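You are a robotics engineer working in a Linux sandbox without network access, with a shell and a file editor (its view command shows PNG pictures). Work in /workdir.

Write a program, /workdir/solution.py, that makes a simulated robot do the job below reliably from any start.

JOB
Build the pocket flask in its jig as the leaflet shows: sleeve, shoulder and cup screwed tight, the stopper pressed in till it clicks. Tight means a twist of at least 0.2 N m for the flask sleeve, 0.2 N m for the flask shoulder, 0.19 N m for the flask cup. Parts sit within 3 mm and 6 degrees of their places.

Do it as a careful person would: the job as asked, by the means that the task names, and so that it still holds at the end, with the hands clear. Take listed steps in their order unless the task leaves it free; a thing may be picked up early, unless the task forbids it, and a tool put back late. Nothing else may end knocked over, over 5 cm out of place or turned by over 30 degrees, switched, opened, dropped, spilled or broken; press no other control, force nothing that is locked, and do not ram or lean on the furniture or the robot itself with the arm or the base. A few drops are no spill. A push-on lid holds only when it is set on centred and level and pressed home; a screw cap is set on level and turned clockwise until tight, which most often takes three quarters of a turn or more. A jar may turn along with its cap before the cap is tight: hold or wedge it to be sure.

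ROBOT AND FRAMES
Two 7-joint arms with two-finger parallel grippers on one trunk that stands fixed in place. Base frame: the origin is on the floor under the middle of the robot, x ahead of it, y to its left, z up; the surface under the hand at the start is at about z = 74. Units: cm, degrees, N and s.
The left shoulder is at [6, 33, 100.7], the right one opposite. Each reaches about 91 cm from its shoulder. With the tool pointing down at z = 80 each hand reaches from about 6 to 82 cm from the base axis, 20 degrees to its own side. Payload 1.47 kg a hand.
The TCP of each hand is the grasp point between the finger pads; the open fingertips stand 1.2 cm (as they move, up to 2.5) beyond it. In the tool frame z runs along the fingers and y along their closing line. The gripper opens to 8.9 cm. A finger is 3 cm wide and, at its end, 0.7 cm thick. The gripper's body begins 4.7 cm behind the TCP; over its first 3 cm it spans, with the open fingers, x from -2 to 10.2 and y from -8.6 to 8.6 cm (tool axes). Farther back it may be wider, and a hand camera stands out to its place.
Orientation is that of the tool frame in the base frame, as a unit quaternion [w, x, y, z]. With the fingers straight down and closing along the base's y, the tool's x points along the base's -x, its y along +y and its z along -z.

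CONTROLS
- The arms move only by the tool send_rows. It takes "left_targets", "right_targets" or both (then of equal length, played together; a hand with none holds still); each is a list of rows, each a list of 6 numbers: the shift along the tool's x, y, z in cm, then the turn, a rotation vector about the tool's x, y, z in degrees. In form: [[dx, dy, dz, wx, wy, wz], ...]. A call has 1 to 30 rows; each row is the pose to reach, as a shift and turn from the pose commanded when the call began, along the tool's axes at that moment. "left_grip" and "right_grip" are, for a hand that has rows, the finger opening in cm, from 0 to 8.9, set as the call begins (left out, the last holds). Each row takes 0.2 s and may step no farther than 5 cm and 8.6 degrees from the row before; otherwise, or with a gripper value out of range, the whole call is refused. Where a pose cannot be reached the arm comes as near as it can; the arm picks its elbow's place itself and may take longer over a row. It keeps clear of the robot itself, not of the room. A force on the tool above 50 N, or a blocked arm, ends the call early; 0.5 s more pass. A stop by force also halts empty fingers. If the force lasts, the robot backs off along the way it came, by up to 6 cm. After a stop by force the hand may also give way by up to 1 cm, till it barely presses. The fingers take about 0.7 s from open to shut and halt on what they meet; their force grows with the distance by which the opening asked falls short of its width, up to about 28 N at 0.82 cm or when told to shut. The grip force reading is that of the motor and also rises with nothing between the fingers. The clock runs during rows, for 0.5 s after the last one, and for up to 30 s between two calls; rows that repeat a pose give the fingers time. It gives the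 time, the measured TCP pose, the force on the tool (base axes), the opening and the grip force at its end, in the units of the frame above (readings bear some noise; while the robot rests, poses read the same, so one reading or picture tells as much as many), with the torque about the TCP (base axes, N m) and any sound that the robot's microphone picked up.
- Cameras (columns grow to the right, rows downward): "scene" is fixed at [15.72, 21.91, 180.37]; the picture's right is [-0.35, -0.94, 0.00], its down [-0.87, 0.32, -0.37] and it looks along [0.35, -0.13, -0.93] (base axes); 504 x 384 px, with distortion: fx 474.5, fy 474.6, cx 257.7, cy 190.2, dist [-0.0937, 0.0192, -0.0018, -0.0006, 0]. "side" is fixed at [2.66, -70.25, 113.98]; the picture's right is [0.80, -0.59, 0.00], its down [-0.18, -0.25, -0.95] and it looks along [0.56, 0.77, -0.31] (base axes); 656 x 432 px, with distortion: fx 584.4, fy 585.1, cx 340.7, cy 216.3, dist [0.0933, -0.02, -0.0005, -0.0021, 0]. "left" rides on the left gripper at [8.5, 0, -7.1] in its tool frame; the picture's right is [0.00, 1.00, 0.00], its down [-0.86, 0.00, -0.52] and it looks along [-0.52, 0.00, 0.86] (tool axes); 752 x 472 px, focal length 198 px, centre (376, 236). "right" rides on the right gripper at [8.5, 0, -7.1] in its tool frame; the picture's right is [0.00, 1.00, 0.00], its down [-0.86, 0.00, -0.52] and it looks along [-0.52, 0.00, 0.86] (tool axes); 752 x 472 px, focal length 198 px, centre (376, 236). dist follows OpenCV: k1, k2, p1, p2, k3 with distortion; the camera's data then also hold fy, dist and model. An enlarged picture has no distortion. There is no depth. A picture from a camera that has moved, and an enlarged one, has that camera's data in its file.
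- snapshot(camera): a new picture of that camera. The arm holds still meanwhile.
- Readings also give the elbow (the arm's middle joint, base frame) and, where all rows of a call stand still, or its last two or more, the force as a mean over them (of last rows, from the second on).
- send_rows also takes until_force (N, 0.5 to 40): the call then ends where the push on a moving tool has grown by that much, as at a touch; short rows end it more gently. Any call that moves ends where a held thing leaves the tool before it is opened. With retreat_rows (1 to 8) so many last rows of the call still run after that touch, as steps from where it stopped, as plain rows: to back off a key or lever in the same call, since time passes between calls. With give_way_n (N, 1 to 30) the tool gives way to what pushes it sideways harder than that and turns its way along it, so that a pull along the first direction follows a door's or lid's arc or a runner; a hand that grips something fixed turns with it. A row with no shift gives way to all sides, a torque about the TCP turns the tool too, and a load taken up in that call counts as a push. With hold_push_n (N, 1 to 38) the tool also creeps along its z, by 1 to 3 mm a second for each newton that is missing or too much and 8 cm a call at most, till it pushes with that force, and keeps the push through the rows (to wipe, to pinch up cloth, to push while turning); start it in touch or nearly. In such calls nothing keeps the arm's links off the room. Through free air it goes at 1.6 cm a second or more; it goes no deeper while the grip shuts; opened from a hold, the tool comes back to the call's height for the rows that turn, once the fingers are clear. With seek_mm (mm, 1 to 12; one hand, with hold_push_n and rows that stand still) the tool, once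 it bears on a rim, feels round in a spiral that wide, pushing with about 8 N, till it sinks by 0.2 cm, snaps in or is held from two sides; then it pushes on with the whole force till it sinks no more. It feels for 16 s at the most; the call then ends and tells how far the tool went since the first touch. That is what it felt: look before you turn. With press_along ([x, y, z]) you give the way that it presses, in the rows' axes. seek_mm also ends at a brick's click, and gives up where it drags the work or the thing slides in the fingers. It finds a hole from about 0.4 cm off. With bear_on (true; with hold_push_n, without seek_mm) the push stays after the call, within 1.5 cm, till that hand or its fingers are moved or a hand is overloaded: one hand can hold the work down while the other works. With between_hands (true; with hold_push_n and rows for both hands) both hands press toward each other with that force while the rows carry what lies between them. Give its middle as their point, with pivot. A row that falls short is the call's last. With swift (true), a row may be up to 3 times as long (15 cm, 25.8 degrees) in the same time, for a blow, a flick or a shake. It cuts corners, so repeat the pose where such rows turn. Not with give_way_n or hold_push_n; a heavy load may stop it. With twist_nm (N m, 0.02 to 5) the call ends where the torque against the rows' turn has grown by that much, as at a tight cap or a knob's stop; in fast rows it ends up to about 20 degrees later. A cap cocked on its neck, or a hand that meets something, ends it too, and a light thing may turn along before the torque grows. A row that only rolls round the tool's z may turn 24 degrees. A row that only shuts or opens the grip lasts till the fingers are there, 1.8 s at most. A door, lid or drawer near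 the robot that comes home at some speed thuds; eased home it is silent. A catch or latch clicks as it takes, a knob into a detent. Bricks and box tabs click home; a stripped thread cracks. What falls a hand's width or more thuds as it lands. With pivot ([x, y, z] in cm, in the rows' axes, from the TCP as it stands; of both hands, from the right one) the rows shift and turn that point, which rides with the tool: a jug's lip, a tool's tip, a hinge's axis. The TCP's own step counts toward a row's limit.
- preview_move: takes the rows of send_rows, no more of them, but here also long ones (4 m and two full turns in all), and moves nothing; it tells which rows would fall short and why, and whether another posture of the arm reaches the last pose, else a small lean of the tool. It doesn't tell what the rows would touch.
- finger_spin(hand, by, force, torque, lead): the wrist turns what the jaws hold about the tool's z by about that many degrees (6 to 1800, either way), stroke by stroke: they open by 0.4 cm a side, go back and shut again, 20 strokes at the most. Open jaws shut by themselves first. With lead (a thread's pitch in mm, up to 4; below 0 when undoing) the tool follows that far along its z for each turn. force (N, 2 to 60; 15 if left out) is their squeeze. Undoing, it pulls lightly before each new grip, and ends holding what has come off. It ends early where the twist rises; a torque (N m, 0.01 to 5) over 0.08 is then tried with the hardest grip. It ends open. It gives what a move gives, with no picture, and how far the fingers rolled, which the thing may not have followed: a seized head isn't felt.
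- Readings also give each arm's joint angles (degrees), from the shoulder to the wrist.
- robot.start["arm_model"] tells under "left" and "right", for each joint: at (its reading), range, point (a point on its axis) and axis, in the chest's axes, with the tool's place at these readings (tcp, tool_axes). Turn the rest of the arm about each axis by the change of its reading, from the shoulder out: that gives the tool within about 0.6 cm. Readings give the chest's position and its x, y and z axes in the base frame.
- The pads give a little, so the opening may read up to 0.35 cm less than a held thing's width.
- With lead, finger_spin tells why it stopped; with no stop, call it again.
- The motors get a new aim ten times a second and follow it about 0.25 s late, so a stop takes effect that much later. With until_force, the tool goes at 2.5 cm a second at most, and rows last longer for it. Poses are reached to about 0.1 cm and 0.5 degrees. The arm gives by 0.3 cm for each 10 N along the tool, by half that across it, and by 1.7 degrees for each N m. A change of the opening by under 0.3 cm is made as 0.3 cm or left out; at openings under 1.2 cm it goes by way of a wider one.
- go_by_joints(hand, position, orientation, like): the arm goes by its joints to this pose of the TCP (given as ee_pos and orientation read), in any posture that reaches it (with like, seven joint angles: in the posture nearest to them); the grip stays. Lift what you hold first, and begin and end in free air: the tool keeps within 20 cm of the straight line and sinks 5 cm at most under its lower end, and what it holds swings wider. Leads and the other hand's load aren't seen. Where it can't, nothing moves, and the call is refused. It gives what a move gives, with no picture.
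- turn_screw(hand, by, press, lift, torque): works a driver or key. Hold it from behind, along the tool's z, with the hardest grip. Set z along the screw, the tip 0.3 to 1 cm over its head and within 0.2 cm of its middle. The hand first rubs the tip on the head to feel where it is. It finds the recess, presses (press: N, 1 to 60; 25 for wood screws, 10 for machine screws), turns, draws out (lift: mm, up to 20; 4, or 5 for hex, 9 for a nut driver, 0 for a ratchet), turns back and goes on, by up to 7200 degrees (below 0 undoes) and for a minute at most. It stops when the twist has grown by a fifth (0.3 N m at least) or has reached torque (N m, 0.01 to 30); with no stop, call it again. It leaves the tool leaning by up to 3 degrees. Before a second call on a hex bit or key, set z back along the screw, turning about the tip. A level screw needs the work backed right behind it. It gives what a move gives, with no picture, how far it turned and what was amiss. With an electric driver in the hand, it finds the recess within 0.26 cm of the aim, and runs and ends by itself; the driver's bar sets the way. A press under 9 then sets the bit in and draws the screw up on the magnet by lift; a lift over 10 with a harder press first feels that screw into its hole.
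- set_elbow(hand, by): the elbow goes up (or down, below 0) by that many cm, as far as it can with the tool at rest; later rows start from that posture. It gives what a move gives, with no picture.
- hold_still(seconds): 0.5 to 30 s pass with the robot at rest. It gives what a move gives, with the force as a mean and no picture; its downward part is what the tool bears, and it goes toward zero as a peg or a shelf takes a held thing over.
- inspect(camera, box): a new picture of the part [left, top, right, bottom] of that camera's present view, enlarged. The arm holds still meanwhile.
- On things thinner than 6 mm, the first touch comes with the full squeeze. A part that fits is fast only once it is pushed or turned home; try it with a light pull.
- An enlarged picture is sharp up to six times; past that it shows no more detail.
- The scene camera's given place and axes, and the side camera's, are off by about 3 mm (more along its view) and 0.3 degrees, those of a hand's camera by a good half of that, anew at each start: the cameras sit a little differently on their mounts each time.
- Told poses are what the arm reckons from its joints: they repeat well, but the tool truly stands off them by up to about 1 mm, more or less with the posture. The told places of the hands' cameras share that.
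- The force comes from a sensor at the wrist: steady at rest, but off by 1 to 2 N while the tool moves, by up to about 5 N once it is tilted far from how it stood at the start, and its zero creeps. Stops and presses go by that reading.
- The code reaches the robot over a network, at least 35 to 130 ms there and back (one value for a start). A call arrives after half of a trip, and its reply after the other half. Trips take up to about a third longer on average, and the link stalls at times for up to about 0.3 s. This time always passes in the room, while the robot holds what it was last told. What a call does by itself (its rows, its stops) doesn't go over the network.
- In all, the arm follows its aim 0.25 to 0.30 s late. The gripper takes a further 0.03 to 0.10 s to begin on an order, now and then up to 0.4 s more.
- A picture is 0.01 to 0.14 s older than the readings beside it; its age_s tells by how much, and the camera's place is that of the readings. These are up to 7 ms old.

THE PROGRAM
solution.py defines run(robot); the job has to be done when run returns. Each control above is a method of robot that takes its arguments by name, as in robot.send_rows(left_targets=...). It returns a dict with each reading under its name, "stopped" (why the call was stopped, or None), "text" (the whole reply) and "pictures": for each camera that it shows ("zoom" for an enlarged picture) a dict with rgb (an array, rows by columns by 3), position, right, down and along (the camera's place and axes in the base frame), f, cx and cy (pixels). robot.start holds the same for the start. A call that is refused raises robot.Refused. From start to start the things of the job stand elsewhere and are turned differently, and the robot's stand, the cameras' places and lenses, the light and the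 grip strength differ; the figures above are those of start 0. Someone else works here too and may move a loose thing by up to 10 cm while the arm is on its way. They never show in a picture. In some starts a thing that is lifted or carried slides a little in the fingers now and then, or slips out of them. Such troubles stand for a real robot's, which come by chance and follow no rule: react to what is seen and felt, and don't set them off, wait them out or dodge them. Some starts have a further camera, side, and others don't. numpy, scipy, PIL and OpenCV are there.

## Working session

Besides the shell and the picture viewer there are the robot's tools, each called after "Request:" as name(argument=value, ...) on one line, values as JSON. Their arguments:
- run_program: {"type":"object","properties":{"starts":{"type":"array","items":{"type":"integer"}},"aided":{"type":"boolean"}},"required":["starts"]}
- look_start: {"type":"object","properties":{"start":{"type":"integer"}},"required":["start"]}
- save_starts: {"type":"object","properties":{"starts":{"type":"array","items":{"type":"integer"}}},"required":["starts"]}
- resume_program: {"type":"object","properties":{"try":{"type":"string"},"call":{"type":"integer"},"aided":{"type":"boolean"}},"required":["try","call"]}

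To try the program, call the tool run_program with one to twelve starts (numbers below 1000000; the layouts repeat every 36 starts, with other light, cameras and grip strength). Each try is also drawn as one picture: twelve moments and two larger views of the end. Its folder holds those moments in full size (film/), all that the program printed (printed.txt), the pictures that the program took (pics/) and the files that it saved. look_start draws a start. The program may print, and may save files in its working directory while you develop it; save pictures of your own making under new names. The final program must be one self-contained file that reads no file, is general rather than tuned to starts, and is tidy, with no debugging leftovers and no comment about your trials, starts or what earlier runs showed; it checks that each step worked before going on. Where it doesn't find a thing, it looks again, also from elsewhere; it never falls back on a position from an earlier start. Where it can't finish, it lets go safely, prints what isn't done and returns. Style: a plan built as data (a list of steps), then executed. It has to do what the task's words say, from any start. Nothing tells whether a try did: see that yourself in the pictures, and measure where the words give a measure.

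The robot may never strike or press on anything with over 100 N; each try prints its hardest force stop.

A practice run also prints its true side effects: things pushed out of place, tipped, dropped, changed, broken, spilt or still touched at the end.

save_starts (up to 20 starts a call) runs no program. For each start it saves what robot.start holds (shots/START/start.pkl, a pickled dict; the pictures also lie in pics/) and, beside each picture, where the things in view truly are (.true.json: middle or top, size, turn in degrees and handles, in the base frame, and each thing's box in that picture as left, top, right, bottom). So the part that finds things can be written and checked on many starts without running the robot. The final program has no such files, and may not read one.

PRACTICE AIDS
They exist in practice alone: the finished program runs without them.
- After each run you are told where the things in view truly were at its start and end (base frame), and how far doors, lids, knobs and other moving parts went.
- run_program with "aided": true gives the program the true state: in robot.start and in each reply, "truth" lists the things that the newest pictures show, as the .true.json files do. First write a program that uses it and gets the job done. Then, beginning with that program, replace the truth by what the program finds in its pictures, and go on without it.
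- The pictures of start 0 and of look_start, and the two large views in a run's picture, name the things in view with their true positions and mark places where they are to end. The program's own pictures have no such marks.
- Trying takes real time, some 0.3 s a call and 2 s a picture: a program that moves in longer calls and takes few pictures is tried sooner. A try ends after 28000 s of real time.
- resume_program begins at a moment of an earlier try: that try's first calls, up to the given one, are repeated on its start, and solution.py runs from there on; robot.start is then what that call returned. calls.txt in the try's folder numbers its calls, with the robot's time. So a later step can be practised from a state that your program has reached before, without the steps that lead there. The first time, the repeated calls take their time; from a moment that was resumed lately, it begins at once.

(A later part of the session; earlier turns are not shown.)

```bash
cd /workdir && ls src dev && wc -l src/*.py dev/*.py && cat src/a_geom.py src/b_shapes.py
```

```text
dev:
base0.py
build.sh
e1.py
e2.py
e3.py
e4.py
fit0.py
fit1.py
hooks.py
kin.py
lib.py
mont.py
notes.py
prof.py
rz.py
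spy.py
t1.py
t2.py
t3.py
t4.py
t5.py
t6.py
t7.py
t8.py
t9.py
tr.py

src:
a_geom.py
b_shapes.py
c_fit.py
d_bench.py
f_arm.py
g_ways.py
h_work.py
   88 src/a_geom.py
  136 src/b_shapes.py
  151 src/c_fit.py
   65 src/d_bench.py
  213 src/f_arm.py
  131 src/g_ways.py
  266 src/h_work.py
   53 dev/base0.py
   43 dev/e1.py
   43 dev/e2.py
  224 dev/e3.py
   10 dev/e4.py
   20 dev/fit0.py
   57 dev/fit1.py
   43 dev/hooks.py
   43 dev/kin.py
   25 dev/lib.py
   13 dev/mont.py
    7 dev/notes.py
   28 dev/prof.py
   29 dev/rz.py
   17 dev/spy.py
   13 dev/t1.py
   26 dev/t2.py
   17 dev/t3.py
    7 dev/t4.py
   12 dev/t5.py
   17 dev/t6.py
   20 dev/t7.py
   21 dev/t8.py
   13 dev/t9.py
    7 dev/tr.py
 1858 total
"""Builds the pocket flask in its jig, in the leaflet's order. Units: cm, degrees, N, N m."""
from dataclasses import dataclass, field
from functools import cached_property
from itertools import product

import cv2
import numpy as np
from scipy import ndimage
from scipy.optimize import least_squares
from scipy.spatial.transform import Rotation

X, Y, Z = np.eye(3)
BENCH = 74.0


# ---------------------------------------------------------------- geometry

def turn(vector):
    """Rotation matrix of a rotation vector in degrees."""
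    return cv2.Rodrigues(np.radians(np.array(vector, float)))[0]


def unit(v):
    return v / np.maximum(np.linalg.norm(v, axis=-1, keepdims=True), 1e-9)


def wrap(angle, period=360):
    return (angle + period / 2) % period - period / 2


def heading(v):
    return float(np.degrees(np.arctan2(v[1], v[0])))


def angle_between(a, b):
    return float(np.degrees(np.arccos(np.clip(unit(a) @ unit(b), -1, 1))))


def span(reach, step):
    """Even steps from -reach to reach, with zero among them."""
    return step * np.arange(-int(reach / step), int(reach / step) + 1)


@dataclass(frozen=True, eq=False)
class Pose:
    p: np.ndarray
    R: np.ndarray = field(default_factory=lambda: np.eye(3))

    def __call__(self, points):
        return np.asarray(points, float) @ self.R.T + self.p

    def __matmul__(self, other):
        return Pose(self(other.p), self.R @ other.R)

    @property
    def inverse(self):
        return Pose(-self.p @ self.R, self.R.T)

    @property
    def axis(self):
        return self.R[:, 2]

    def shifted(self, by):
        return Pose(self.p + by, self.R)

    def turned(self, vector, about):
        rotation = turn(vector)
        return Pose(about + rotation @ (self.p - about), rotation @ self.R)


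@dataclass(frozen=True, eq=False)
class Stance:
    """A tool pose: fingers down, turned by yaw, then swung toward the camera's side by tilt."""
    p: np.ndarray
    yaw: float
    tilt: float = 0.0

    @cached_property
    def pose(self):
        return Pose(self.p, turn(self.yaw * Z) @ np.diag([-1.0, 1.0, -1.0]) @ turn(self.tilt * Y))

    def shifted(self, by):
        return Stance(self.p + by, self.yaw, self.tilt)

    def at_height(self, z):
        return self.shifted((z - self.p[2]) * Z)


# ---------------------------------------------------------------- the things on the bench

@dataclass(eq=False)
class Shape:
    """A turned body. Its frame has the origin in the middle of its underside and z up."""
    name: str
    section: list           # closed half section as (radius, height) corners
    rims: list              # the corners that show as edges in a picture
    walls: list = ()        # pairs of corners whose surface shows as an outline
    lines: list = ()        # straight edges, as pairs of points

    @cached_property
    def radius(self):
        return max(r for r, _ in self.section)

    @cached_property
    def height(self):
        return max(z for _, z in self.section)

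    @cached_property
    def _filled(self):
        grid = np.zeros((int(self.height * 50) + 5, int(self.radius * 50) + 3), np.uint8)
        cv2.fillPoly(grid, [np.int32(np.round(np.array(self.section) * 50 + [0, 2]))], 1)
        return cv2.erode(grid, np.ones((3, 3), np.uint8)) > 0

    def distance(self, points):
        """How far points in its frame are from the cylinder round it; below 0 inside."""
        out = np.hypot(points[..., 0], points[..., 1]) - self.radius
        up = np.abs(points[..., 2] - self.height / 2) - self.height / 2
        return np.hypot(np.maximum(out, 0), np.maximum(up, 0)) + np.minimum(np.maximum(out, up), 0)

    def hides(self, points, eye):
        """Which of the points this body hides from the eye, both given in its frame."""
        along = np.arange(0.12, np.hypot(2 * self.radius, self.height), 0.05)
        ray = points[:, None] + along[:, None] * unit(eye - points)[:, None]
        rows, columns = self._filled.shape
        row = np.clip(np.round(ray[..., 2] * 50).astype(int) + 2, 0, rows - 1)
        column = np.minimum(np.round(np.hypot(ray[..., 0], ray[..., 1]) * 50).astype(int), columns - 1)
        return self._filled[row, column].any(1)

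    def edges(self, eye, gap=0.15):
        """Points and directions of the edges that show from the eye, in the body's frame."""
        points, ways, lines = [], [], list(self.lines)
        for r, z in self.rims:
            a = np.linspace(0, 2 * np.pi, max(32, int(2 * np.pi * r / gap)), endpoint=False)
            points.append(np.c_[r * np.cos(a), r * np.sin(a), z + 0 * a])
            ways.append(np.c_[-np.sin(a), np.cos(a), 0 * a])
        for (r0, z0), (r1, z1) in self.walls:
            cosine = (r0 + (eye[2] - z0) * (r1 - r0) / (z1 - z0)) / max(np.hypot(*eye[:2]), 1e-6)
            if abs(cosine) < 0.95:
                for a in np.arctan2(eye[1], eye[0]) + np.arccos(cosine) * np.array([-1, 1]):
                    lines.append([(r * np.cos(a), r * np.sin(a), z) for r, z in ((r0, z0), (r1, z1))])
        for a, b in np.array(lines, float):
            count = max(2, int(np.linalg.norm(b - a) / gap))
            points.append(a + np.linspace(0.1, 0.9, count)[:, None] * (b - a))
            ways.append(np.tile(unit(b - a), (count, 1)))
        points, ways = np.concatenate(points), np.concatenate(ways)
        shown = ~self.hides(points, eye)
        return points[shown], ways[shown]


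def hexagon(radius, z):
    corners = [(radius * np.cos(a), radius * np.sin(a), z) for a in np.radians(np.arange(0, 361, 60))]
    return list(zip(corners, corners[1:]))


def oblong(x0, x1, y0, y1, z):
    corners = [(x0, y0, z), (x1, y0, z), (x1, y1, z), (x0, y1, z), (x0, y0, z)]
    return list(zip(corners, corners[1:]))


JIG = Shape(
    "jig",
    section=[(0, 0), (3.99, 0), (3.99, 2.0), (2.97, 2.0), (2.97, 1.2), (0, 1.2)],
    rims=[(3.99, 2.0)], lines=hexagon(2.955, 2.0))
STAND = Shape(
    "round stand",
    section=[(0, 0), (3.03, 0), (3.03, 2.8), (2.45, 2.8), (2.45, 0.8), (0, 0.8)],
    rims=[(3.03, 2.8), (2.45, 2.8)])
FOOT = Shape(
    "flask foot",
    section=[(0, 0), (2.48, 0), (2.48, 0.9), (2.88, 0.9), (2.88, 2.2), (2.62, 2.2), (2.62, 3.1), (2.54, 3.2),
             (2.39, 3.2), (2.31, 2.95), (2.31, 1.7), (0.76, 1.7), (0.76, 2.4), (0.55, 2.7), (0, 2.7)],
    rims=[(2.88, 2.2), (2.54, 3.2), (2.39, 3.2), (2.31, 1.7), (0.55, 2.7)])
FOOT_HEXAGON = Shape("foot's hexagon", FOOT.section, rims=[], lines=hexagon(2.86, 0.1))
SPRING = Shape(
    "foot spring",
    section=[(0.83, 0), (0.97, 0), (0.97, 1.6), (0.83, 1.6)],
    rims=[(0.82, 1.55), (0.95, 1.55), (0.95, 0.05)], walls=[((0.95, 0), (0.95, 1.6))])
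CUSHION = Shape(
    "liner cushion",
    section=[(0, 0), (2.26, 0), (2.26, 0.5), (2.61, 0.5), (2.61, 2.2), (2.41, 2.2), (2.35, 0.7), (0, 0.7)],
    rims=[(2.61, 2.2), (2.41, 2.2), (2.61, 0.5)], walls=[((2.61, 0.5), (2.61, 2.2))])
LINER = Shape(
    "glass liner",
    section=[(0, 0), (1.9, 0), (2.28, 0.7), (2.28, 9.9), (1.5, 10.85), (1.5, 12.4), (1.42, 12.5), (1.21, 12.5),
             (1.09, 12.35), (1.09, 9), (0, 9)],
    rims=[(1.42, 12.5), (1.09, 12.35), (2.28, 9.9), (2.28, 0.7)],
    walls=[((2.28, 0.7), (2.28, 9.9)), ((2.28, 9.9), (1.5, 10.85)), ((1.5, 10.85), (1.5, 12.4))])
SPACER = Shape(
    "spacer ring",
    section=[(2.35, 0), (2.6, 0), (2.6, 0.9), (2.47, 1.2), (1.81, 1.2), (1.81, 0.7)],
    rims=[(2.47, 1.2), (1.81, 1.2), (2.6, 0.9), (2.6, 0)])
SLEEVE = Shape(
    "flask sleeve",
    section=[(2.8, 0), (2.93, 0), (2.93, 13.4), (2.75, 13.4), (2.7, 13.2), (2.7, 0.3)],
    rims=[(2.93, 13.4), (2.75, 13.4), (2.93, 0), (2.8, 0)], walls=[((2.93, 0), (2.93, 13.4))])
SEAL = Shape(
    "neck seal",
    section=[(1.55, 0), (1.83, 0), (1.83, 0.8), (1.73, 0.9), (1.07, 0.9), (1.07, 0.6), (1.55, 0.6)],
    rims=[(1.83, 0.8), (1.73, 0.9), (1.07, 0.9), (1.83, 0)])
SHOULDER = Shape(
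    "flask shoulder",
    section=[(2.3, 0), (2.65, 0), (2.65, 0.7), (2.87, 0.7), (2.87, 1.6), (2.7, 1.8), (2.37, 1.8), (2.37, 3.3),
             (2.28, 3.4), (1.95, 3.4), (1.95, 3.9), (1.84, 4.0), (1.32, 4.0), (1.22, 3.9), (1.22, 1.8), (2.3, 1.2)],
    rims=[(2.87, 1.6), (2.7, 1.8), (2.37, 3.3), (2.28, 3.4), (1.95, 3.9), (1.84, 4.0), (1.32, 4.0), (1.22, 3.9)])
RING = Shape(
    "carrying ring",
    section=[(2.4, 0), (2.87, 0), (2.87, 0.6), (2.4, 0.6)],
    rims=[(2.87, 0.6), (2.4, 0.6)],
    lines=[((2.9, y, 0.3), (4.2, y, 0.3)) for y in (-1.07, -0.66, 0.66, 1.07)]
    + [((x, -0.5, 0.3), (x, 0.5, 0.3)) for x in (4.52, 4.9)])
STOPPER = Shape(
    "flask stopper",
    section=[(0, 0), (1.18, 0), (1.18, 1.1), (1.6, 1.1), (1.6, 2.5), (1.5, 2.6), (0, 2.6)],
    rims=[(1.6, 2.5), (1.5, 2.6), (1.6, 1.1)], walls=[((1.6, 1.1), (1.6, 2.5))])
BEAKER = Shape(
    "inner beaker",
    section=[(2.05, 0), (2.25, 0), (2.25, 2.3), (2.12, 2.6), (0, 2.6), (0, 2.4), (2.05, 2.4)],
    rims=[(2.12, 2.6), (2.25, 2.3), (2.25, 0)], walls=[((2.25, 0), (2.25, 2.3))])
CUP = Shape(
    "flask cup",
    section=[(2.45, 0), (2.77, 0), (2.77, 3.6), (2.62, 4.0), (0, 4.0), (0, 3.8), (2.45, 3.8)],
    rims=[(2.62, 4.0), (2.77, 3.6), (2.77, 0)], walls=[((2.77, 0), (2.77, 3.6))])
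```

```bash
cd /workdir && cat src/c_fit.py src/d_bench.py
```

```text
# ---------------------------------------------------------------- measuring in a picture

CAMERA_AT = np.array([8.5, 0.0, -7.1])
CAMERA_AXES = np.array([[0, 1, 0], [-0.8562, 0, -0.5166], [-0.5166, 0, 0.8562]])
FOCAL, MIDDLE = 198.3, np.array([376.0, 236.0])


def tip_reach(opening):
    """How far the fingertips stand beyond the TCP."""
    return float(np.interp(opening, [2, 3, 4, 5, 6, 7, 8, 8.9], [2.54, 2.52, 2.44, 2.32, 2.15, 1.93, 1.63, 1.26]))


def hand_boxes(opening):
    """The gripper as boxes (low corner, high corner) in the tool frame, without the camera."""
    y, tip = opening / 2, tip_reach(opening)
    finger = [((-1.5, y, tip - 4.2), (1.5, y + 0.7, tip)),
              ((-0.7, y, tip - 4.2), (0.7, y + 1.45, tip - 1.0)),
              ((-1.5, y, -4.7), (1.5, y + 2.2, tip - 3.9)),
              ((-0.8, y, tip - 6.5), (0.8, y + 3.6, tip - 5.0)),
              ((-0.8, y, -9.0), (0.8, 5.7 + opening / 2.9, tip - 6.2))]
    other = [((a[0], -b[1], a[2]), (b[0], -a[1], b[2])) for a, b in finger]
    body = [((-2.1, -5.1, -7.7), (2.1, 5.1, -4.7)), ((-2.9, -5.1, -11.0), (2.9, 5.1, -7.7)),
            ((-5.8, -1.8, -11.7), (0, 1.8, -7.9))]
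    return np.array(finger + other + body, float)


def sample(image, uv, outside=0):
    uv = np.asarray(uv, np.float32)
    return cv2.remap(image, uv[..., 0], uv[..., 1], cv2.INTER_LINEAR, borderValue=outside)


class Picture:
    """A picture from a hand's camera, with the pose of that hand."""

    def __init__(self, shot, tcp, opening, mount=CAMERA_AT):
        axes = np.array([shot["right"], shot["down"], shot["along"]], float)
        self.axes = Rotation.from_matrix(axes).as_matrix()
        self.tool = Pose(np.array(tcp, float), self.axes.T @ CAMERA_AXES)
        self.eye = self.tool(mount)
        self.rgb, self.f, self.middle = shot["rgb"], shot["f"], np.array([shot["cx"], shot["cy"]])
        self.opening = opening
        self._slopes = {}

    def project(self, points):
        local = (points - self.eye) @ self.axes.T
        return self.middle + self.f * local[..., :2] / np.maximum(local[..., 2:], 0.1)

    def shows(self, points):
        """Which points lie within the frame and not behind the hand."""
        uv = self.project(points)
        inside = ((uv > 4) & (uv < np.array(self.rgb.shape[1::-1]) - 5)).all(-1)
        ray = self.tool.inverse(points) - CAMERA_AT
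        ray = np.where(np.abs(ray) < 1e-6, 1e-6, ray)
        for low, high in hand_boxes(self.opening):
            a, b = (low - 0.1 - CAMERA_AT) / ray, (high + 0.1 - CAMERA_AT) / ray
            inside &= np.minimum(a, b).max(-1) > np.minimum(np.maximum(a, b).min(-1), 1)
        return inside

    def slopes(self, blur):
        """Colour gradients along columns and rows, on a scale that favours neither dark nor light."""
        if blur not in self._slopes:
            level = np.log(cv2.GaussianBlur(self.rgb.astype(np.float32), (0, 0), blur) + 25)
            self._slopes[blur] = [cv2.Sobel(level, cv2.CV_32F, dx, 1 - dx, scale=blur / 8) for dx in (1, 0)]
        return self._slopes[blur]

    def edge_strength(self, uv, normals, blur):
        """The gradient across edges with these normals, less what runs along them."""
        gx, gy = (sample(g, uv) for g in self.slopes(blur))
        nx, ny = normals[..., :1], normals[..., 1:]
        across, along = np.linalg.norm(gx * nx + gy * ny, axis=-1), np.linalg.norm(gx * ny - gy * nx, axis=-1)
        return np.maximum(across - 1.5 * along, 0)

    def outline(self, shape, pose, others=(), gap=0.15):
        """The shape's edge points that show (in its frame), with their normals in the picture."""
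        points, ways = shape.edges(pose.inverse(self.eye), gap)
        shown = self.shows(pose(points))
        for other, place in others:
            shown &= ~other.hides(place.inverse(pose(points)), place.inverse(self.eye))
        points, ways = points[shown], ways[shown]
        along = unit(self.project(pose(points + 0.01 * ways)) - self.project(pose(points)))
        return points, along[:, ::-1] * [1, -1]


@dataclass
class Fit:
    pose: Pose
    match: float            # share of the expected edges that were found in their place


def search(picture, shape, pose, shifts, turns=((0, 0, 0),), step=0.1, others=()):
    """The best of these shifts and turns (about the shape's middle) of a pose, and its score."""
    middle = pose([0, 0, shape.height / 2])
    blur = max(1.0, round(step * picture.f / np.linalg.norm(middle - picture.eye)) / 2)
    best, best_score = pose, 0.0
    for vector in turns:
        turned = pose.turned(vector, middle)
        points, normals = picture.outline(shape, turned, others, gap=0.3)
        if len(points) < 12:
            continue
        strength = picture.edge_strength(picture.project(turned(points) + shifts[:, None]), normals, blur)
        scores = (strength / (strength + 0.04)).mean(1)
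        if scores.max() > best_score:
            best, best_score = turned.shifted(shifts[scores.argmax()]), float(scores.max())
    return best, best_score


def refine(pictures, shape, pose, slides, pivots=(), others=(), reach=0.14):
    """Draws a pose onto the edges. Slides and pivots are the ways it may move, each as long as its doubt."""
    slides, pivots = np.reshape(slides, (-1, 3)), np.reshape(pivots, (-1, 3))
    middle = pose([0, 0, shape.height / 2])

    def moved(x):
        return pose.turned(x[len(slides):] @ pivots, middle).shifted(x[:len(slides)] @ slides)

    def misses(x):
        at = moved(x)
        return np.concatenate([((picture.project(at(points)) - uv) * normals).sum(1) * scale
                               for picture, points, uv, normals, scale in found])

    x = np.zeros(len(slides) + len(pivots))
    for width in (reach, 0.09, 0.06, 0.05):
        found, expected = [], 0
        for picture in pictures:
            points, normals = picture.outline(shape, moved(x), others)
            if len(points) < 12:
                continue
            scale = np.linalg.norm(middle - picture.eye) / picture.f
            offsets = span(max(width / scale, 2.0) + 0.5, 0.5)
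            uv = picture.project(moved(x)(points))
            strength = picture.edge_strength(uv[:, None] + offsets[:, None] * normals[:, None], normals[:, None], 1.0)
            before, here, after = strength[:, :-2], strength[:, 1:-1], strength[:, 2:]
            peaks = (here >= before) & (here > after) & (here > 0.008)
            rank = peaks * here / (here + 0.02) / (1 + (offsets[1:-1] * scale / width * 1.5) ** 2)
            rows = np.flatnonzero(peaks.any(1))
            k = rank[rows].argmax(1)
            a, b, c = before[rows, k], here[rows, k], after[rows, k]
            offset = offsets[k + 1] + 0.25 * (a - c) / (a - 2 * b + c)
            found.append((picture, points[rows], uv[rows] + offset[:, None] * normals[rows], normals[rows], scale))
            expected += len(points)
        if sum(len(entry[1]) for entry in found) < 12:
            return Fit(pose, 0.0)
        noise = width / 4
        x = least_squares(lambda x: np.r_[misses(x) / noise, x], x, loss="cauchy").x
    return Fit(moved(x), float((np.abs(misses(x)) < 0.03).sum() / expected))


def grid(*ways):
    """All sums of steps along the given (direction, reach, step)."""
    return np.array([sum(steps) for steps in product(*[np.outer(span(r, s), way) for way, r, s in ways])])


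# ---------------------------------------------------------------- room for the hand

LEAFLET_SLOPE, LEAFLET_HEIGHT = np.radians(58), 27.0


def box_points(low, high, gap):
    """Points along the twelve edges of a box."""
    points = []
    for corner in product(*zip(low, high)):
        for k in np.flatnonzero(corner == low):
            count = int((high[k] - low[k]) / gap) + 2
            points.append(corner + np.outer(np.linspace(0, high[k] - low[k], count), np.eye(3)[k]))
    return np.concatenate(points)


def hand_balls(opening):
    """The hand, its camera and the wrist as rows of x, y, z and radius in the tool frame."""
    boxes = list(hand_boxes(opening)) + [np.array([(6.9, -1.3, -9.5), (10.2, 1.3, -6.4)])]
    edges = np.concatenate([box_points(low, high, 0.8 if high[2] > 0 else 3.0) for low, high in boxes])
    edges = np.unique(edges.round(2), axis=0)
    round_ones = [(6.5, 0, -9.8, 0.9), (4.5, 0, -11.3, 0.9), (0, 0, -15, 5), (0, 0, -20, 5.5), (0, 0, -24.7, 7.5)]
    return np.r_[np.c_[edges, np.zeros(len(edges))], round_ones]


def load_balls(shape, grasp):
    """A held part, in the same form."""
    ring = [(shape.radius * np.cos(a), shape.radius * np.sin(a)) for a in np.radians(np.arange(0, 360, 30))]
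    points = grasp([(x, y, z) for x, y in ring for z in np.linspace(0, shape.height, int(shape.height / 3) + 2)])
    return np.c_[points, np.zeros(len(points))]


@dataclass
class Bench:
    """What is known to stand where."""
    things: dict            # shape: pose
    wall: float             # y of the wall on the left
    rack: float             # y at which the tall things on the right begin
    leaflet: float          # x of the leaflet's foot
    corner: np.ndarray      # x and y of the first cell of the map
    bare: np.ndarray        # map, 4 cells a cm: how far it is to anything that is not the bench's top
    flat: np.ndarray        # the same, counting only what is not among the things

    def on_map(self, chart, points):
        cell = np.round((points[..., :2] - self.corner) * 4).astype(int)
        return chart[np.clip(cell[..., 0], 0, chart.shape[0] - 1), np.clip(cell[..., 1], 0, chart.shape[1] - 1)]

    def within(self, arm, point):
        """Whether a point lies on this arm's side of the bench, so that the other arm is out of its way."""
        return arm.sign * (point[1] - self.things[JIG].p[1]) > -9

    def room(self, poses, balls, skip=(), floor=BENCH):
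        """For each tool pose, the least distance of the balls from all things but those to skip."""
        points = np.array([pose(balls[:, :3]) for pose in poses])
        x, y, z = points[..., 0], points[..., 1], points[..., 2] - BENCH
        gaps = [self.wall - 1.5 - y, np.maximum(y - self.rack, z - 21),
                np.maximum((self.leaflet - x) * np.sin(LEAFLET_SLOPE) + z * np.cos(LEAFLET_SLOPE), z - LEAFLET_HEIGHT),
                np.where(balls[:, 2] < -3, z - 1.2, np.inf)]
        if floor < BENCH + 0.5:
            gaps.append(np.hypot(self.on_map(self.flat, points), np.maximum(z - 1.2, 0) * 2) + 0.1)
        for shape, pose in self.things.items():
            if shape not in skip:
                gaps.append(shape.distance(pose.inverse(points)))
        return (np.min(gaps, axis=0) - balls[:, 3]).min(1)
```

```bash
cd /workdir && cat src/f_arm.py src/g_ways.py
```

```text
# ---------------------------------------------------------------- the arms

UPPER_ARM, FOREARM, WRIST_OFFSET, TOOL_LENGTH = 29.77, 35.12, 7.6, 24.7
STRETCH = 64.3              # the wrist's farthest distance from the shoulder


class Trouble(Exception):
    """A step did not go as meant; it may be tried again."""


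class Chain:
    """An arm's joints, to foresee where its elbow goes."""

    def __init__(self, model, chest):
        self.at, self.range = np.array(model["at"]), np.array(model["range"])
        self.points, self.axes = np.array(model["point"]) + chest, unit(np.array(model["axis"]))
        self.tool = Pose(np.array(model["tcp"]) + chest, Rotation.from_matrix(np.transpose(model["tool_axes"])).as_matrix())

    def forward(self, joints):
        """The tool's pose, the joints' places and the Jacobian, in which a radian counts as 20 cm."""
        link, points, axes = Pose(np.zeros(3)), [], []
        for point, axis, angle in zip(self.points, self.axes, joints - self.at):
            points.append(link(point))
            axes.append(link.R @ axis)
            link = link @ Pose(np.zeros(3)).turned(axis * angle, point)
        tool, points, axes = link @ self.tool, np.array(points), np.array(axes)
        return tool, points, np.c_[np.cross(axes, tool.p - points), 20 * axes].T

    def track(self, joints, pose):
        """The joints after they have followed the tool to a pose nearby with the least motion."""
        for _ in range(20):
            tool, _, jacobian = self.forward(joints)
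            miss = np.r_[pose.p - tool.p, 20 * cv2.Rodrigues(pose.R @ tool.R.T)[0].ravel()]
            if np.linalg.norm(miss) < 0.02:
                break
            step = np.degrees(jacobian.T @ np.linalg.solve(jacobian @ jacobian.T + np.eye(6), miss))
            joints = joints + step / max(1, np.abs(step).max() / 6)
        return joints

    def swings(self, joints):
        """Other postures for the same tool pose, with the elbow swung to either side."""
        tool, _, jacobian = self.forward(joints)
        for sign in (1, -1):
            swung, way = joints, sign * np.linalg.svd(jacobian)[2][-1]
            for _ in range(7):
                swung = self.track(swung + 14 * way, tool)
                free = np.linalg.svd(self.forward(swung)[2])[2][-1]
                way = free * np.sign(free @ way)
                yield swung


class Arm:
    def __init__(self, robot, side):
        self.robot, self.side = robot, side
        self.sign = 1 if side == "left" else -1
        self.chain = Chain(robot.start["arm_model"][side], robot.start["chest position"])
        self.shoulder = self.chain.points[0]
        self.outermost = abs(self.shoulder[1]) + 2 if side == "left" else np.inf    # for elbow and wrist
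        self.mount, self.axis = CAMERA_AT, None     # the camera in the tool frame; the jig as this arm finds it
        self.reading = robot.start
        self.aim = self.pose        # the pose last commanded, from which rows are counted

    def read(self, name):
        return self.reading[f"{self.side}_{name}"]

    @property
    def pose(self):
        w, x, y, z = self.read("orientation")
        return Pose(np.array(self.read("ee_pos")), Rotation.from_quat([x, y, z, w]).as_matrix())

    @property
    def opening(self):
        return self.read("gripper_width")

    @property
    def force(self):
        return np.array(self.reading.get(self.side + "_mean force", self.read("force")))

    @property
    def stance(self):
        """The commanded pose, with its yaw counted as the last joint stands."""
        yaw = heading(self.aim.R[:, 1]) - 90
        tilt = np.degrees(np.arctan2(self.aim.R[2, 0], -self.aim.R[2, 2]))
        middle = heading(self.aim.p - self.shoulder) + 180 + self.sign * self.read("joint angles")[6]
        return Stance(self.aim.p, middle + wrap(yaw - middle), tilt)

    def unwound(self, stance):
        """The same stance with the yaw that the last joint reaches without passing its stop."""
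        middle = heading(stance.p - self.shoulder) + 180
        return Stance(stance.p, middle + wrap(stance.yaw - middle), stance.tilt)

    def posture(self, pose):
        """With the elbow up: the wrist as seen from the shoulder, and the way of the forearm."""
        knuckle = forearm = pose.p - TOOL_LENGTH * pose.axis - self.shoulder
        for _ in range(3):
            wrist = knuckle - WRIST_OFFSET * unit(forearm - (forearm @ pose.axis) * pose.axis)
            length, way = np.linalg.norm(wrist), unit(wrist)
            cosine = (FOREARM ** 2 + length ** 2 - UPPER_ARM ** 2) / (2 * FOREARM * length)
            bend = np.arccos(np.clip(cosine, -1, 1)) + np.radians(12.4)
            forearm = way * np.cos(bend) - unit(Z - way[2] * way) * np.sin(bend)
        return wrist, forearm

    def strain(self, stance):
        """How near the arm comes to a limit of its joints: 0 at ease, 1 or more where it cannot stand so."""
        wrist, forearm = self.posture(stance.pose)
        local = stance.pose.R.T @ forearm
        level_twist = wrap(stance.yaw - heading(stance.p - self.shoulder) - 180)
        twist = level_twist + wrap(heading(local) - level_twist)
        length = np.linalg.norm(wrist)
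        return max(0, 1 + (length - STRETCH) / 2.5, 1 + (23 - length) / 5,
                   1 + (max(abs(twist), abs(level_twist)) - 160) / 30, 1 + (abs(twist - level_twist) - 75) / 30,
                   1 + (20 - angle_between(local, Z)) / 15,
                   1 + (self.sign * (wrist + self.shoulder)[1] - self.outermost - 1.5) / 4)

    def drawn_in(self, stance, limit):
        """The stance, brought toward the shoulder if the wrist would be farther away than the limit."""
        wrist, _ = self.posture(stance.pose)
        excess = np.hypot(*wrist[:2]) - np.sqrt(max(limit ** 2 - wrist[2] ** 2, 0))
        return stance.shifted(-max(excess, 0) * unit(wrist * [1, 1, 0]))

    def call(self, control, **arguments):
        """Runs a control that leaves the tool at rest."""
        self.reading = getattr(self.robot, control)(hand=self.side, **arguments)
        self.aim = self.pose

    def send(self, poses, grip=None, **options):
        """Plays poses as rows; returns why the call was stopped, if it was."""
        steps = [self.aim.inverse @ pose for pose in poses]
        options[self.side + "_targets"] = [
            np.r_[step.p, Rotation.from_matrix(step.R).as_rotvec(degrees=True)].tolist() for step in steps]
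        if grip is not None:
            options[self.side + "_grip"] = float(np.clip(grip, 0, 8.9))
        self.reading = self.robot.send_rows(**options)
        stopped = self.reading["stopped"]
        self.aim, now = poses[-1], self.pose
        astray = stopped or "hold_push_n" in options or np.linalg.norm(now.p - self.aim.p) > 0.3
        trust = 1.0 if astray else 0.25 if np.linalg.norm(self.force) < 3 else 0.0
        twist = Rotation.from_matrix(now.R @ self.aim.R.T).as_rotvec(degrees=True)
        self.aim = Pose(self.aim.p + trust * (now.p - self.aim.p), turn(trust * twist) @ self.aim.R)
        return stopped

    def line(self, *stops, step=3.6):
        """Stances in even steps from where the tool stands through the stops."""
        stances = [self.stance]
        for stop in map(self.unwound, stops):
            start = np.r_[stances[-1].p, stances[-1].yaw, stances[-1].tilt]
            way = np.r_[stop.p, stop.yaw, stop.tilt] - start
            count = int(np.ceil(max(np.linalg.norm(way[:3]) / step, np.linalg.norm(way[3:]) / 7.5)))
            stances += [Stance(s[:3], *s[3:]) for s in start + np.outer(np.arange(1, count + 1), way) / max(count, 1)]
        return stances[1:] or stances

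    def unease(self, joints, poses):
        """The worst of a way from this posture: 1 or more with the elbow far out or a joint near its stop."""
        worst = []
        for pose in poses:
            joints = self.chain.track(joints, pose)
            elbow, wrist = self.chain.forward(joints)[1][3:5] - self.shoulder
            aside = abs(unit(np.cross(wrist, Z)) @ elbow)
            margin = np.minimum(joints - self.chain.range[:, 0], self.chain.range[:, 1] - joints).min()
            outward = self.sign * (elbow + self.shoulder)[1] - self.outermost
            worst.append(max(aside / 12, 1 + outward / 3, 1 + (8 - margin) / 30))
        return np.array(worst)

    def ease_elbow(self, poses):
        """Swings the elbow if the way ahead calls for it; tells how many of the poses are then safe to play."""
        joints = np.array(self.read("joint angles"))
        unease = self.unease(joints, poses)
        if unease.max() > 1:
            ways = [(self.unease(swung, [self.aim] + poses), swung) for swung in self.chain.swings(joints)]
            eased, swung = min(ways, key=lambda way: np.maximum(way[0], 0.7).mean() + 3 * max(way[0][:6].max(), 1))
            if np.maximum(eased, 1).mean() < np.maximum(unease, 1).mean() - 0.002 or eased.max() < 1:
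                x, y, z, w = Rotation.from_matrix(self.aim.R).as_quat().tolist()
                self.call("go_by_joints", position=self.aim.p.tolist(), orientation=[w, x, y, z], like=swung.tolist())
                unease = self.unease(np.array(self.read("joint angles")), poses)
        return max(3, int(np.argmax(np.r_[unease > max(1, unease[0]), True])))

    def follow(self, stances, grip=None, ease=False):
        """Goes through the stances and comes to rest."""
        poses = [stance.pose for stance in stances]
        while poses:
            count = self.ease_elbow(poses[:28]) if ease else 28
            now, poses = poses[:count], poses[count:]
            stopped = self.send(now + now[-1:] * 2, grip)
            if stopped:
                raise Trouble(stopped)

    def move(self, *stops, grip=None, step=3.6):
        self.follow(self.line(*stops, step=step), grip)

    def feel(self, goal, force=3.0, step=0.25):
        """Goes slowly to the goal, allowing for how the tool stands off its aim; tells whether it touched."""
        way = goal - self.pose.p
        count = int(np.clip(np.ceil(np.linalg.norm(way) / step), 1, 28))
        poses = [self.aim.shifted(way * (k + 1) / count) for k in range(count)]
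        return bool(self.send(poses + poses[-1:] * 2, until_force=force))

    def grip(self, opening):
        self.send([self.aim] * 4, opening)

    def look(self, point=None, radius=None):
        """A picture from the hand's camera: all it sees, or enlarged round a ball at this point."""
        if point is None:
            shot = self.robot.snapshot(camera=self.side)["pictures"][self.side]
        else:
            local = CAMERA_AXES @ (self.pose.inverse(point) - CAMERA_AT)
            stretch = np.linalg.norm(local) / local[2]
            half = np.clip(FOCAL * radius * stretch / local[2], 40, 235) * MIDDLE / MIDDLE[1]
            middle = np.clip(MIDDLE + FOCAL * local[:2] / local[2], half, 2 * MIDDLE - half)
            box = [int(v) for v in np.r_[middle - half, middle + half]]
            shot = self.robot.inspect(camera=self.side, box=box)["pictures"]["zoom"]
        return Picture(shot, self.pose.p, self.opening, self.mount)


# ---------------------------------------------------------------- choosing how to take and set a part

SIGHT = 5.5                 # how far the hand stands aside so that its camera sees what is under it
NEVER = 100.0               # the cost of a stance that cannot be taken


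@dataclass(eq=False)
class Step:
    part: Shape
    mark: Shape             # what it is centred on
    seat: float             # height of its underside over the bench when it is home
    hold: float             # height on it at which the fingers take it
    finish: str = "set"     # "set", "screw" or "press"
    early: float = 0.0      # it is let go, or meets its thread, this far above its seat
    squeeze: float = 0.9    # by how much less than its width the fingers shut
    way_round: float = None  # heading of its x axis, where that matters

    @property
    def width(self):
        return 2 * self.part.radius

    def stance(self, pose, yaw, lean):
        """Where the hand stands to hold the part at this pose; lean is its tilt when the part is upright."""
        toward_camera = turn(yaw * Z) @ -X
        stance = Stance(np.zeros(3), yaw, wrap(lean + np.degrees(np.arctan2(-pose.axis @ toward_camera, pose.axis[2]))))
        if self.part.height > 8:
            height, beyond = self.hold, 1.2
        else:
            height, beyond = self.hold + 1.1 * abs(np.sin(np.radians(lean))), 0.0
        return stance.shifted(pose([0, 0, height]) + (beyond - tip_reach(self.width)) * stance.pose.axis)


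@dataclass
class Way:
    """One way to carry a part from where it is to a goal."""
    cost: float
    arm: Arm
    lean: float
    pick_yaw: float
    put_yaw: float
    goal: Pose


def lies(pose):
    return abs(pose.axis[2]) < 0.7


def yaws_for(pose, lean):
    """The yaws at which the fingers close across the part's axis."""
    return np.array([heading(pose.axis) + 180 * (lean > 0)]) if lies(pose) else np.arange(0, 360, 10.0)


def aside(stance):
    """The stance, moved so that the camera is nearer to being over where the fingers were."""
    return stance.shifted(turn(stance.yaw * Z) @ X * SIGHT)


def stance_costs(bench, arm, stances, opening, skip, lift):
    """What it costs to work at each of these stances and to rise from it by lift."""
    room = bench.room([stance.pose for stance in stances], hand_balls(opening), skip)
    strain = np.array([max(arm.strain(stance), arm.strain(stance.shifted(lift * Z))) for stance in stances])
    return 6 * np.maximum(1.3 - room, 0) ** 2 + 2 * strain ** 2 + NEVER * ((room < 0.1) | (strain >= 1))


def choose_way(bench, arms, step, goals, skip=(), lift=5.0):
    """The best way to bring the part to one of the goals, or None."""
    pose, best = bench.things[step.part], None
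    if lies(pose):
        leans = [sign * lean for sign in (1, -1) for lean in range(45, 121, 10)]
    else:
        leans = [wrap(tilt + 180 * (pose.axis[2] < 0)) for tilt in
                 ((0, 8, -8, 15, -15, 22, -22, 30) if pose.axis[2] > 0 else (35, -35, 45, -45))]
    for arm, lean in product(arms, leans):
        yaws = yaws_for(pose, lean)
        picks = [step.stance(pose, yaw, lean) for yaw in yaws]
        if not bench.within(arm, picks[0].p):
            continue
        rate = 0.02 if lies(pose) else 0.08
        first = stance_costs(bench, arm, picks, step.width + 1.6, [step.part], 5) + rate * abs(picks[0].tilt)
        first += 0.01 * np.linalg.norm(pose.p - arm.shoulder)
        if step.way_round is not None:
            first += NEVER * (np.abs(wrap(yaws - heading(pose.R[:, 0]), 180)) > 35)
        for goal in goals:
            put_yaws = yaws_for(goal, lean)
            puts = [step.stance(goal, yaw, lean) for yaw in put_yaws]
            bound = best.cost if best else NEVER
            if first.min() >= bound or not -70 < puts[0].tilt < 86 or not bench.within(arm, puts[0].p):
                continue
            second = stance_costs(bench, arm, puts, step.width + 1, [step.part, *skip], lift) + rate * abs(puts[0].tilt)
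            turned = wrap(put_yaws - yaws[:, None])
            costs = first[:, None] + second + 0.002 * np.abs(turned)
            if step.way_round is not None:
                costs += NEVER * (np.abs(wrap(turned + heading(pose.R[:, 0]) - step.way_round)) > 5)
            i, j = np.unravel_index(costs.argmin(), costs.shape)
            if costs[i, j] < bound:
                best = Way(costs[i, j], arm, lean, yaws[i], put_yaws[j], goal)
    return best


def free_spots(bench, arms, part, radius):
    """A few bare places on the bench, within easy reach, where a thing of this radius may be put."""
    jig, here = bench.things[JIG].p, bench.things[part]([0, 0, part.height / 2])
    places = jig + grid((X, 19, 2), (Y, 42, 2))
    free = np.min([shape.distance(pose.inverse(places + Z)) for shape, pose in bench.things.items() if shape is not part]
                  + [bench.on_map(bench.flat, places), np.linalg.norm(places - jig, axis=1) - 11,
                     bench.wall - 10 - places[:, 1]], axis=0)
    reach = np.min([np.linalg.norm((places - arm.shoulder)[:, :2], axis=1) for arm in arms], axis=0)
    cost = (np.maximum(radius + 3 - free, 0) + 0.03 * np.linalg.norm(places - here, axis=1)
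            + 0.3 * np.maximum(np.abs(reach - 50) - 7, 0))
    spots = []
    for k in np.argsort(cost):
        if free[k] > radius + 0.7 and len(spots) < 5 and all(np.linalg.norm(places[k] - spot) > 7 for spot in spots):
            spots.append(places[k])
    return spots


def way_to_right(bench, arms, step):
    """A way to stand a part up on the bench, else to lay it so that it can be stood up next."""
    part = step.part
    way = choose_way(bench, arms, step, [Pose(spot) for spot in free_spots(bench, arms, part, part.radius)])
    if way and way.cost < 5:
        return way
    goals = []
    for spot in free_spots(bench, arms, part, np.hypot(part.radius, part.height / 2)):
        arm = min(arms, key=lambda arm: np.linalg.norm(arm.shoulder - spot))
        axes = turn((heading(spot - arm.shoulder) - 55 * arm.sign) * Z) @ turn(90 * Y)
        goals.append(Pose(spot + part.radius * Z - axes[:, 2] * part.height / 2, axes))
    other = choose_way(bench, arms, step, goals)
    return other if other and (not way or other.cost + 3 < way.cost) else way
```

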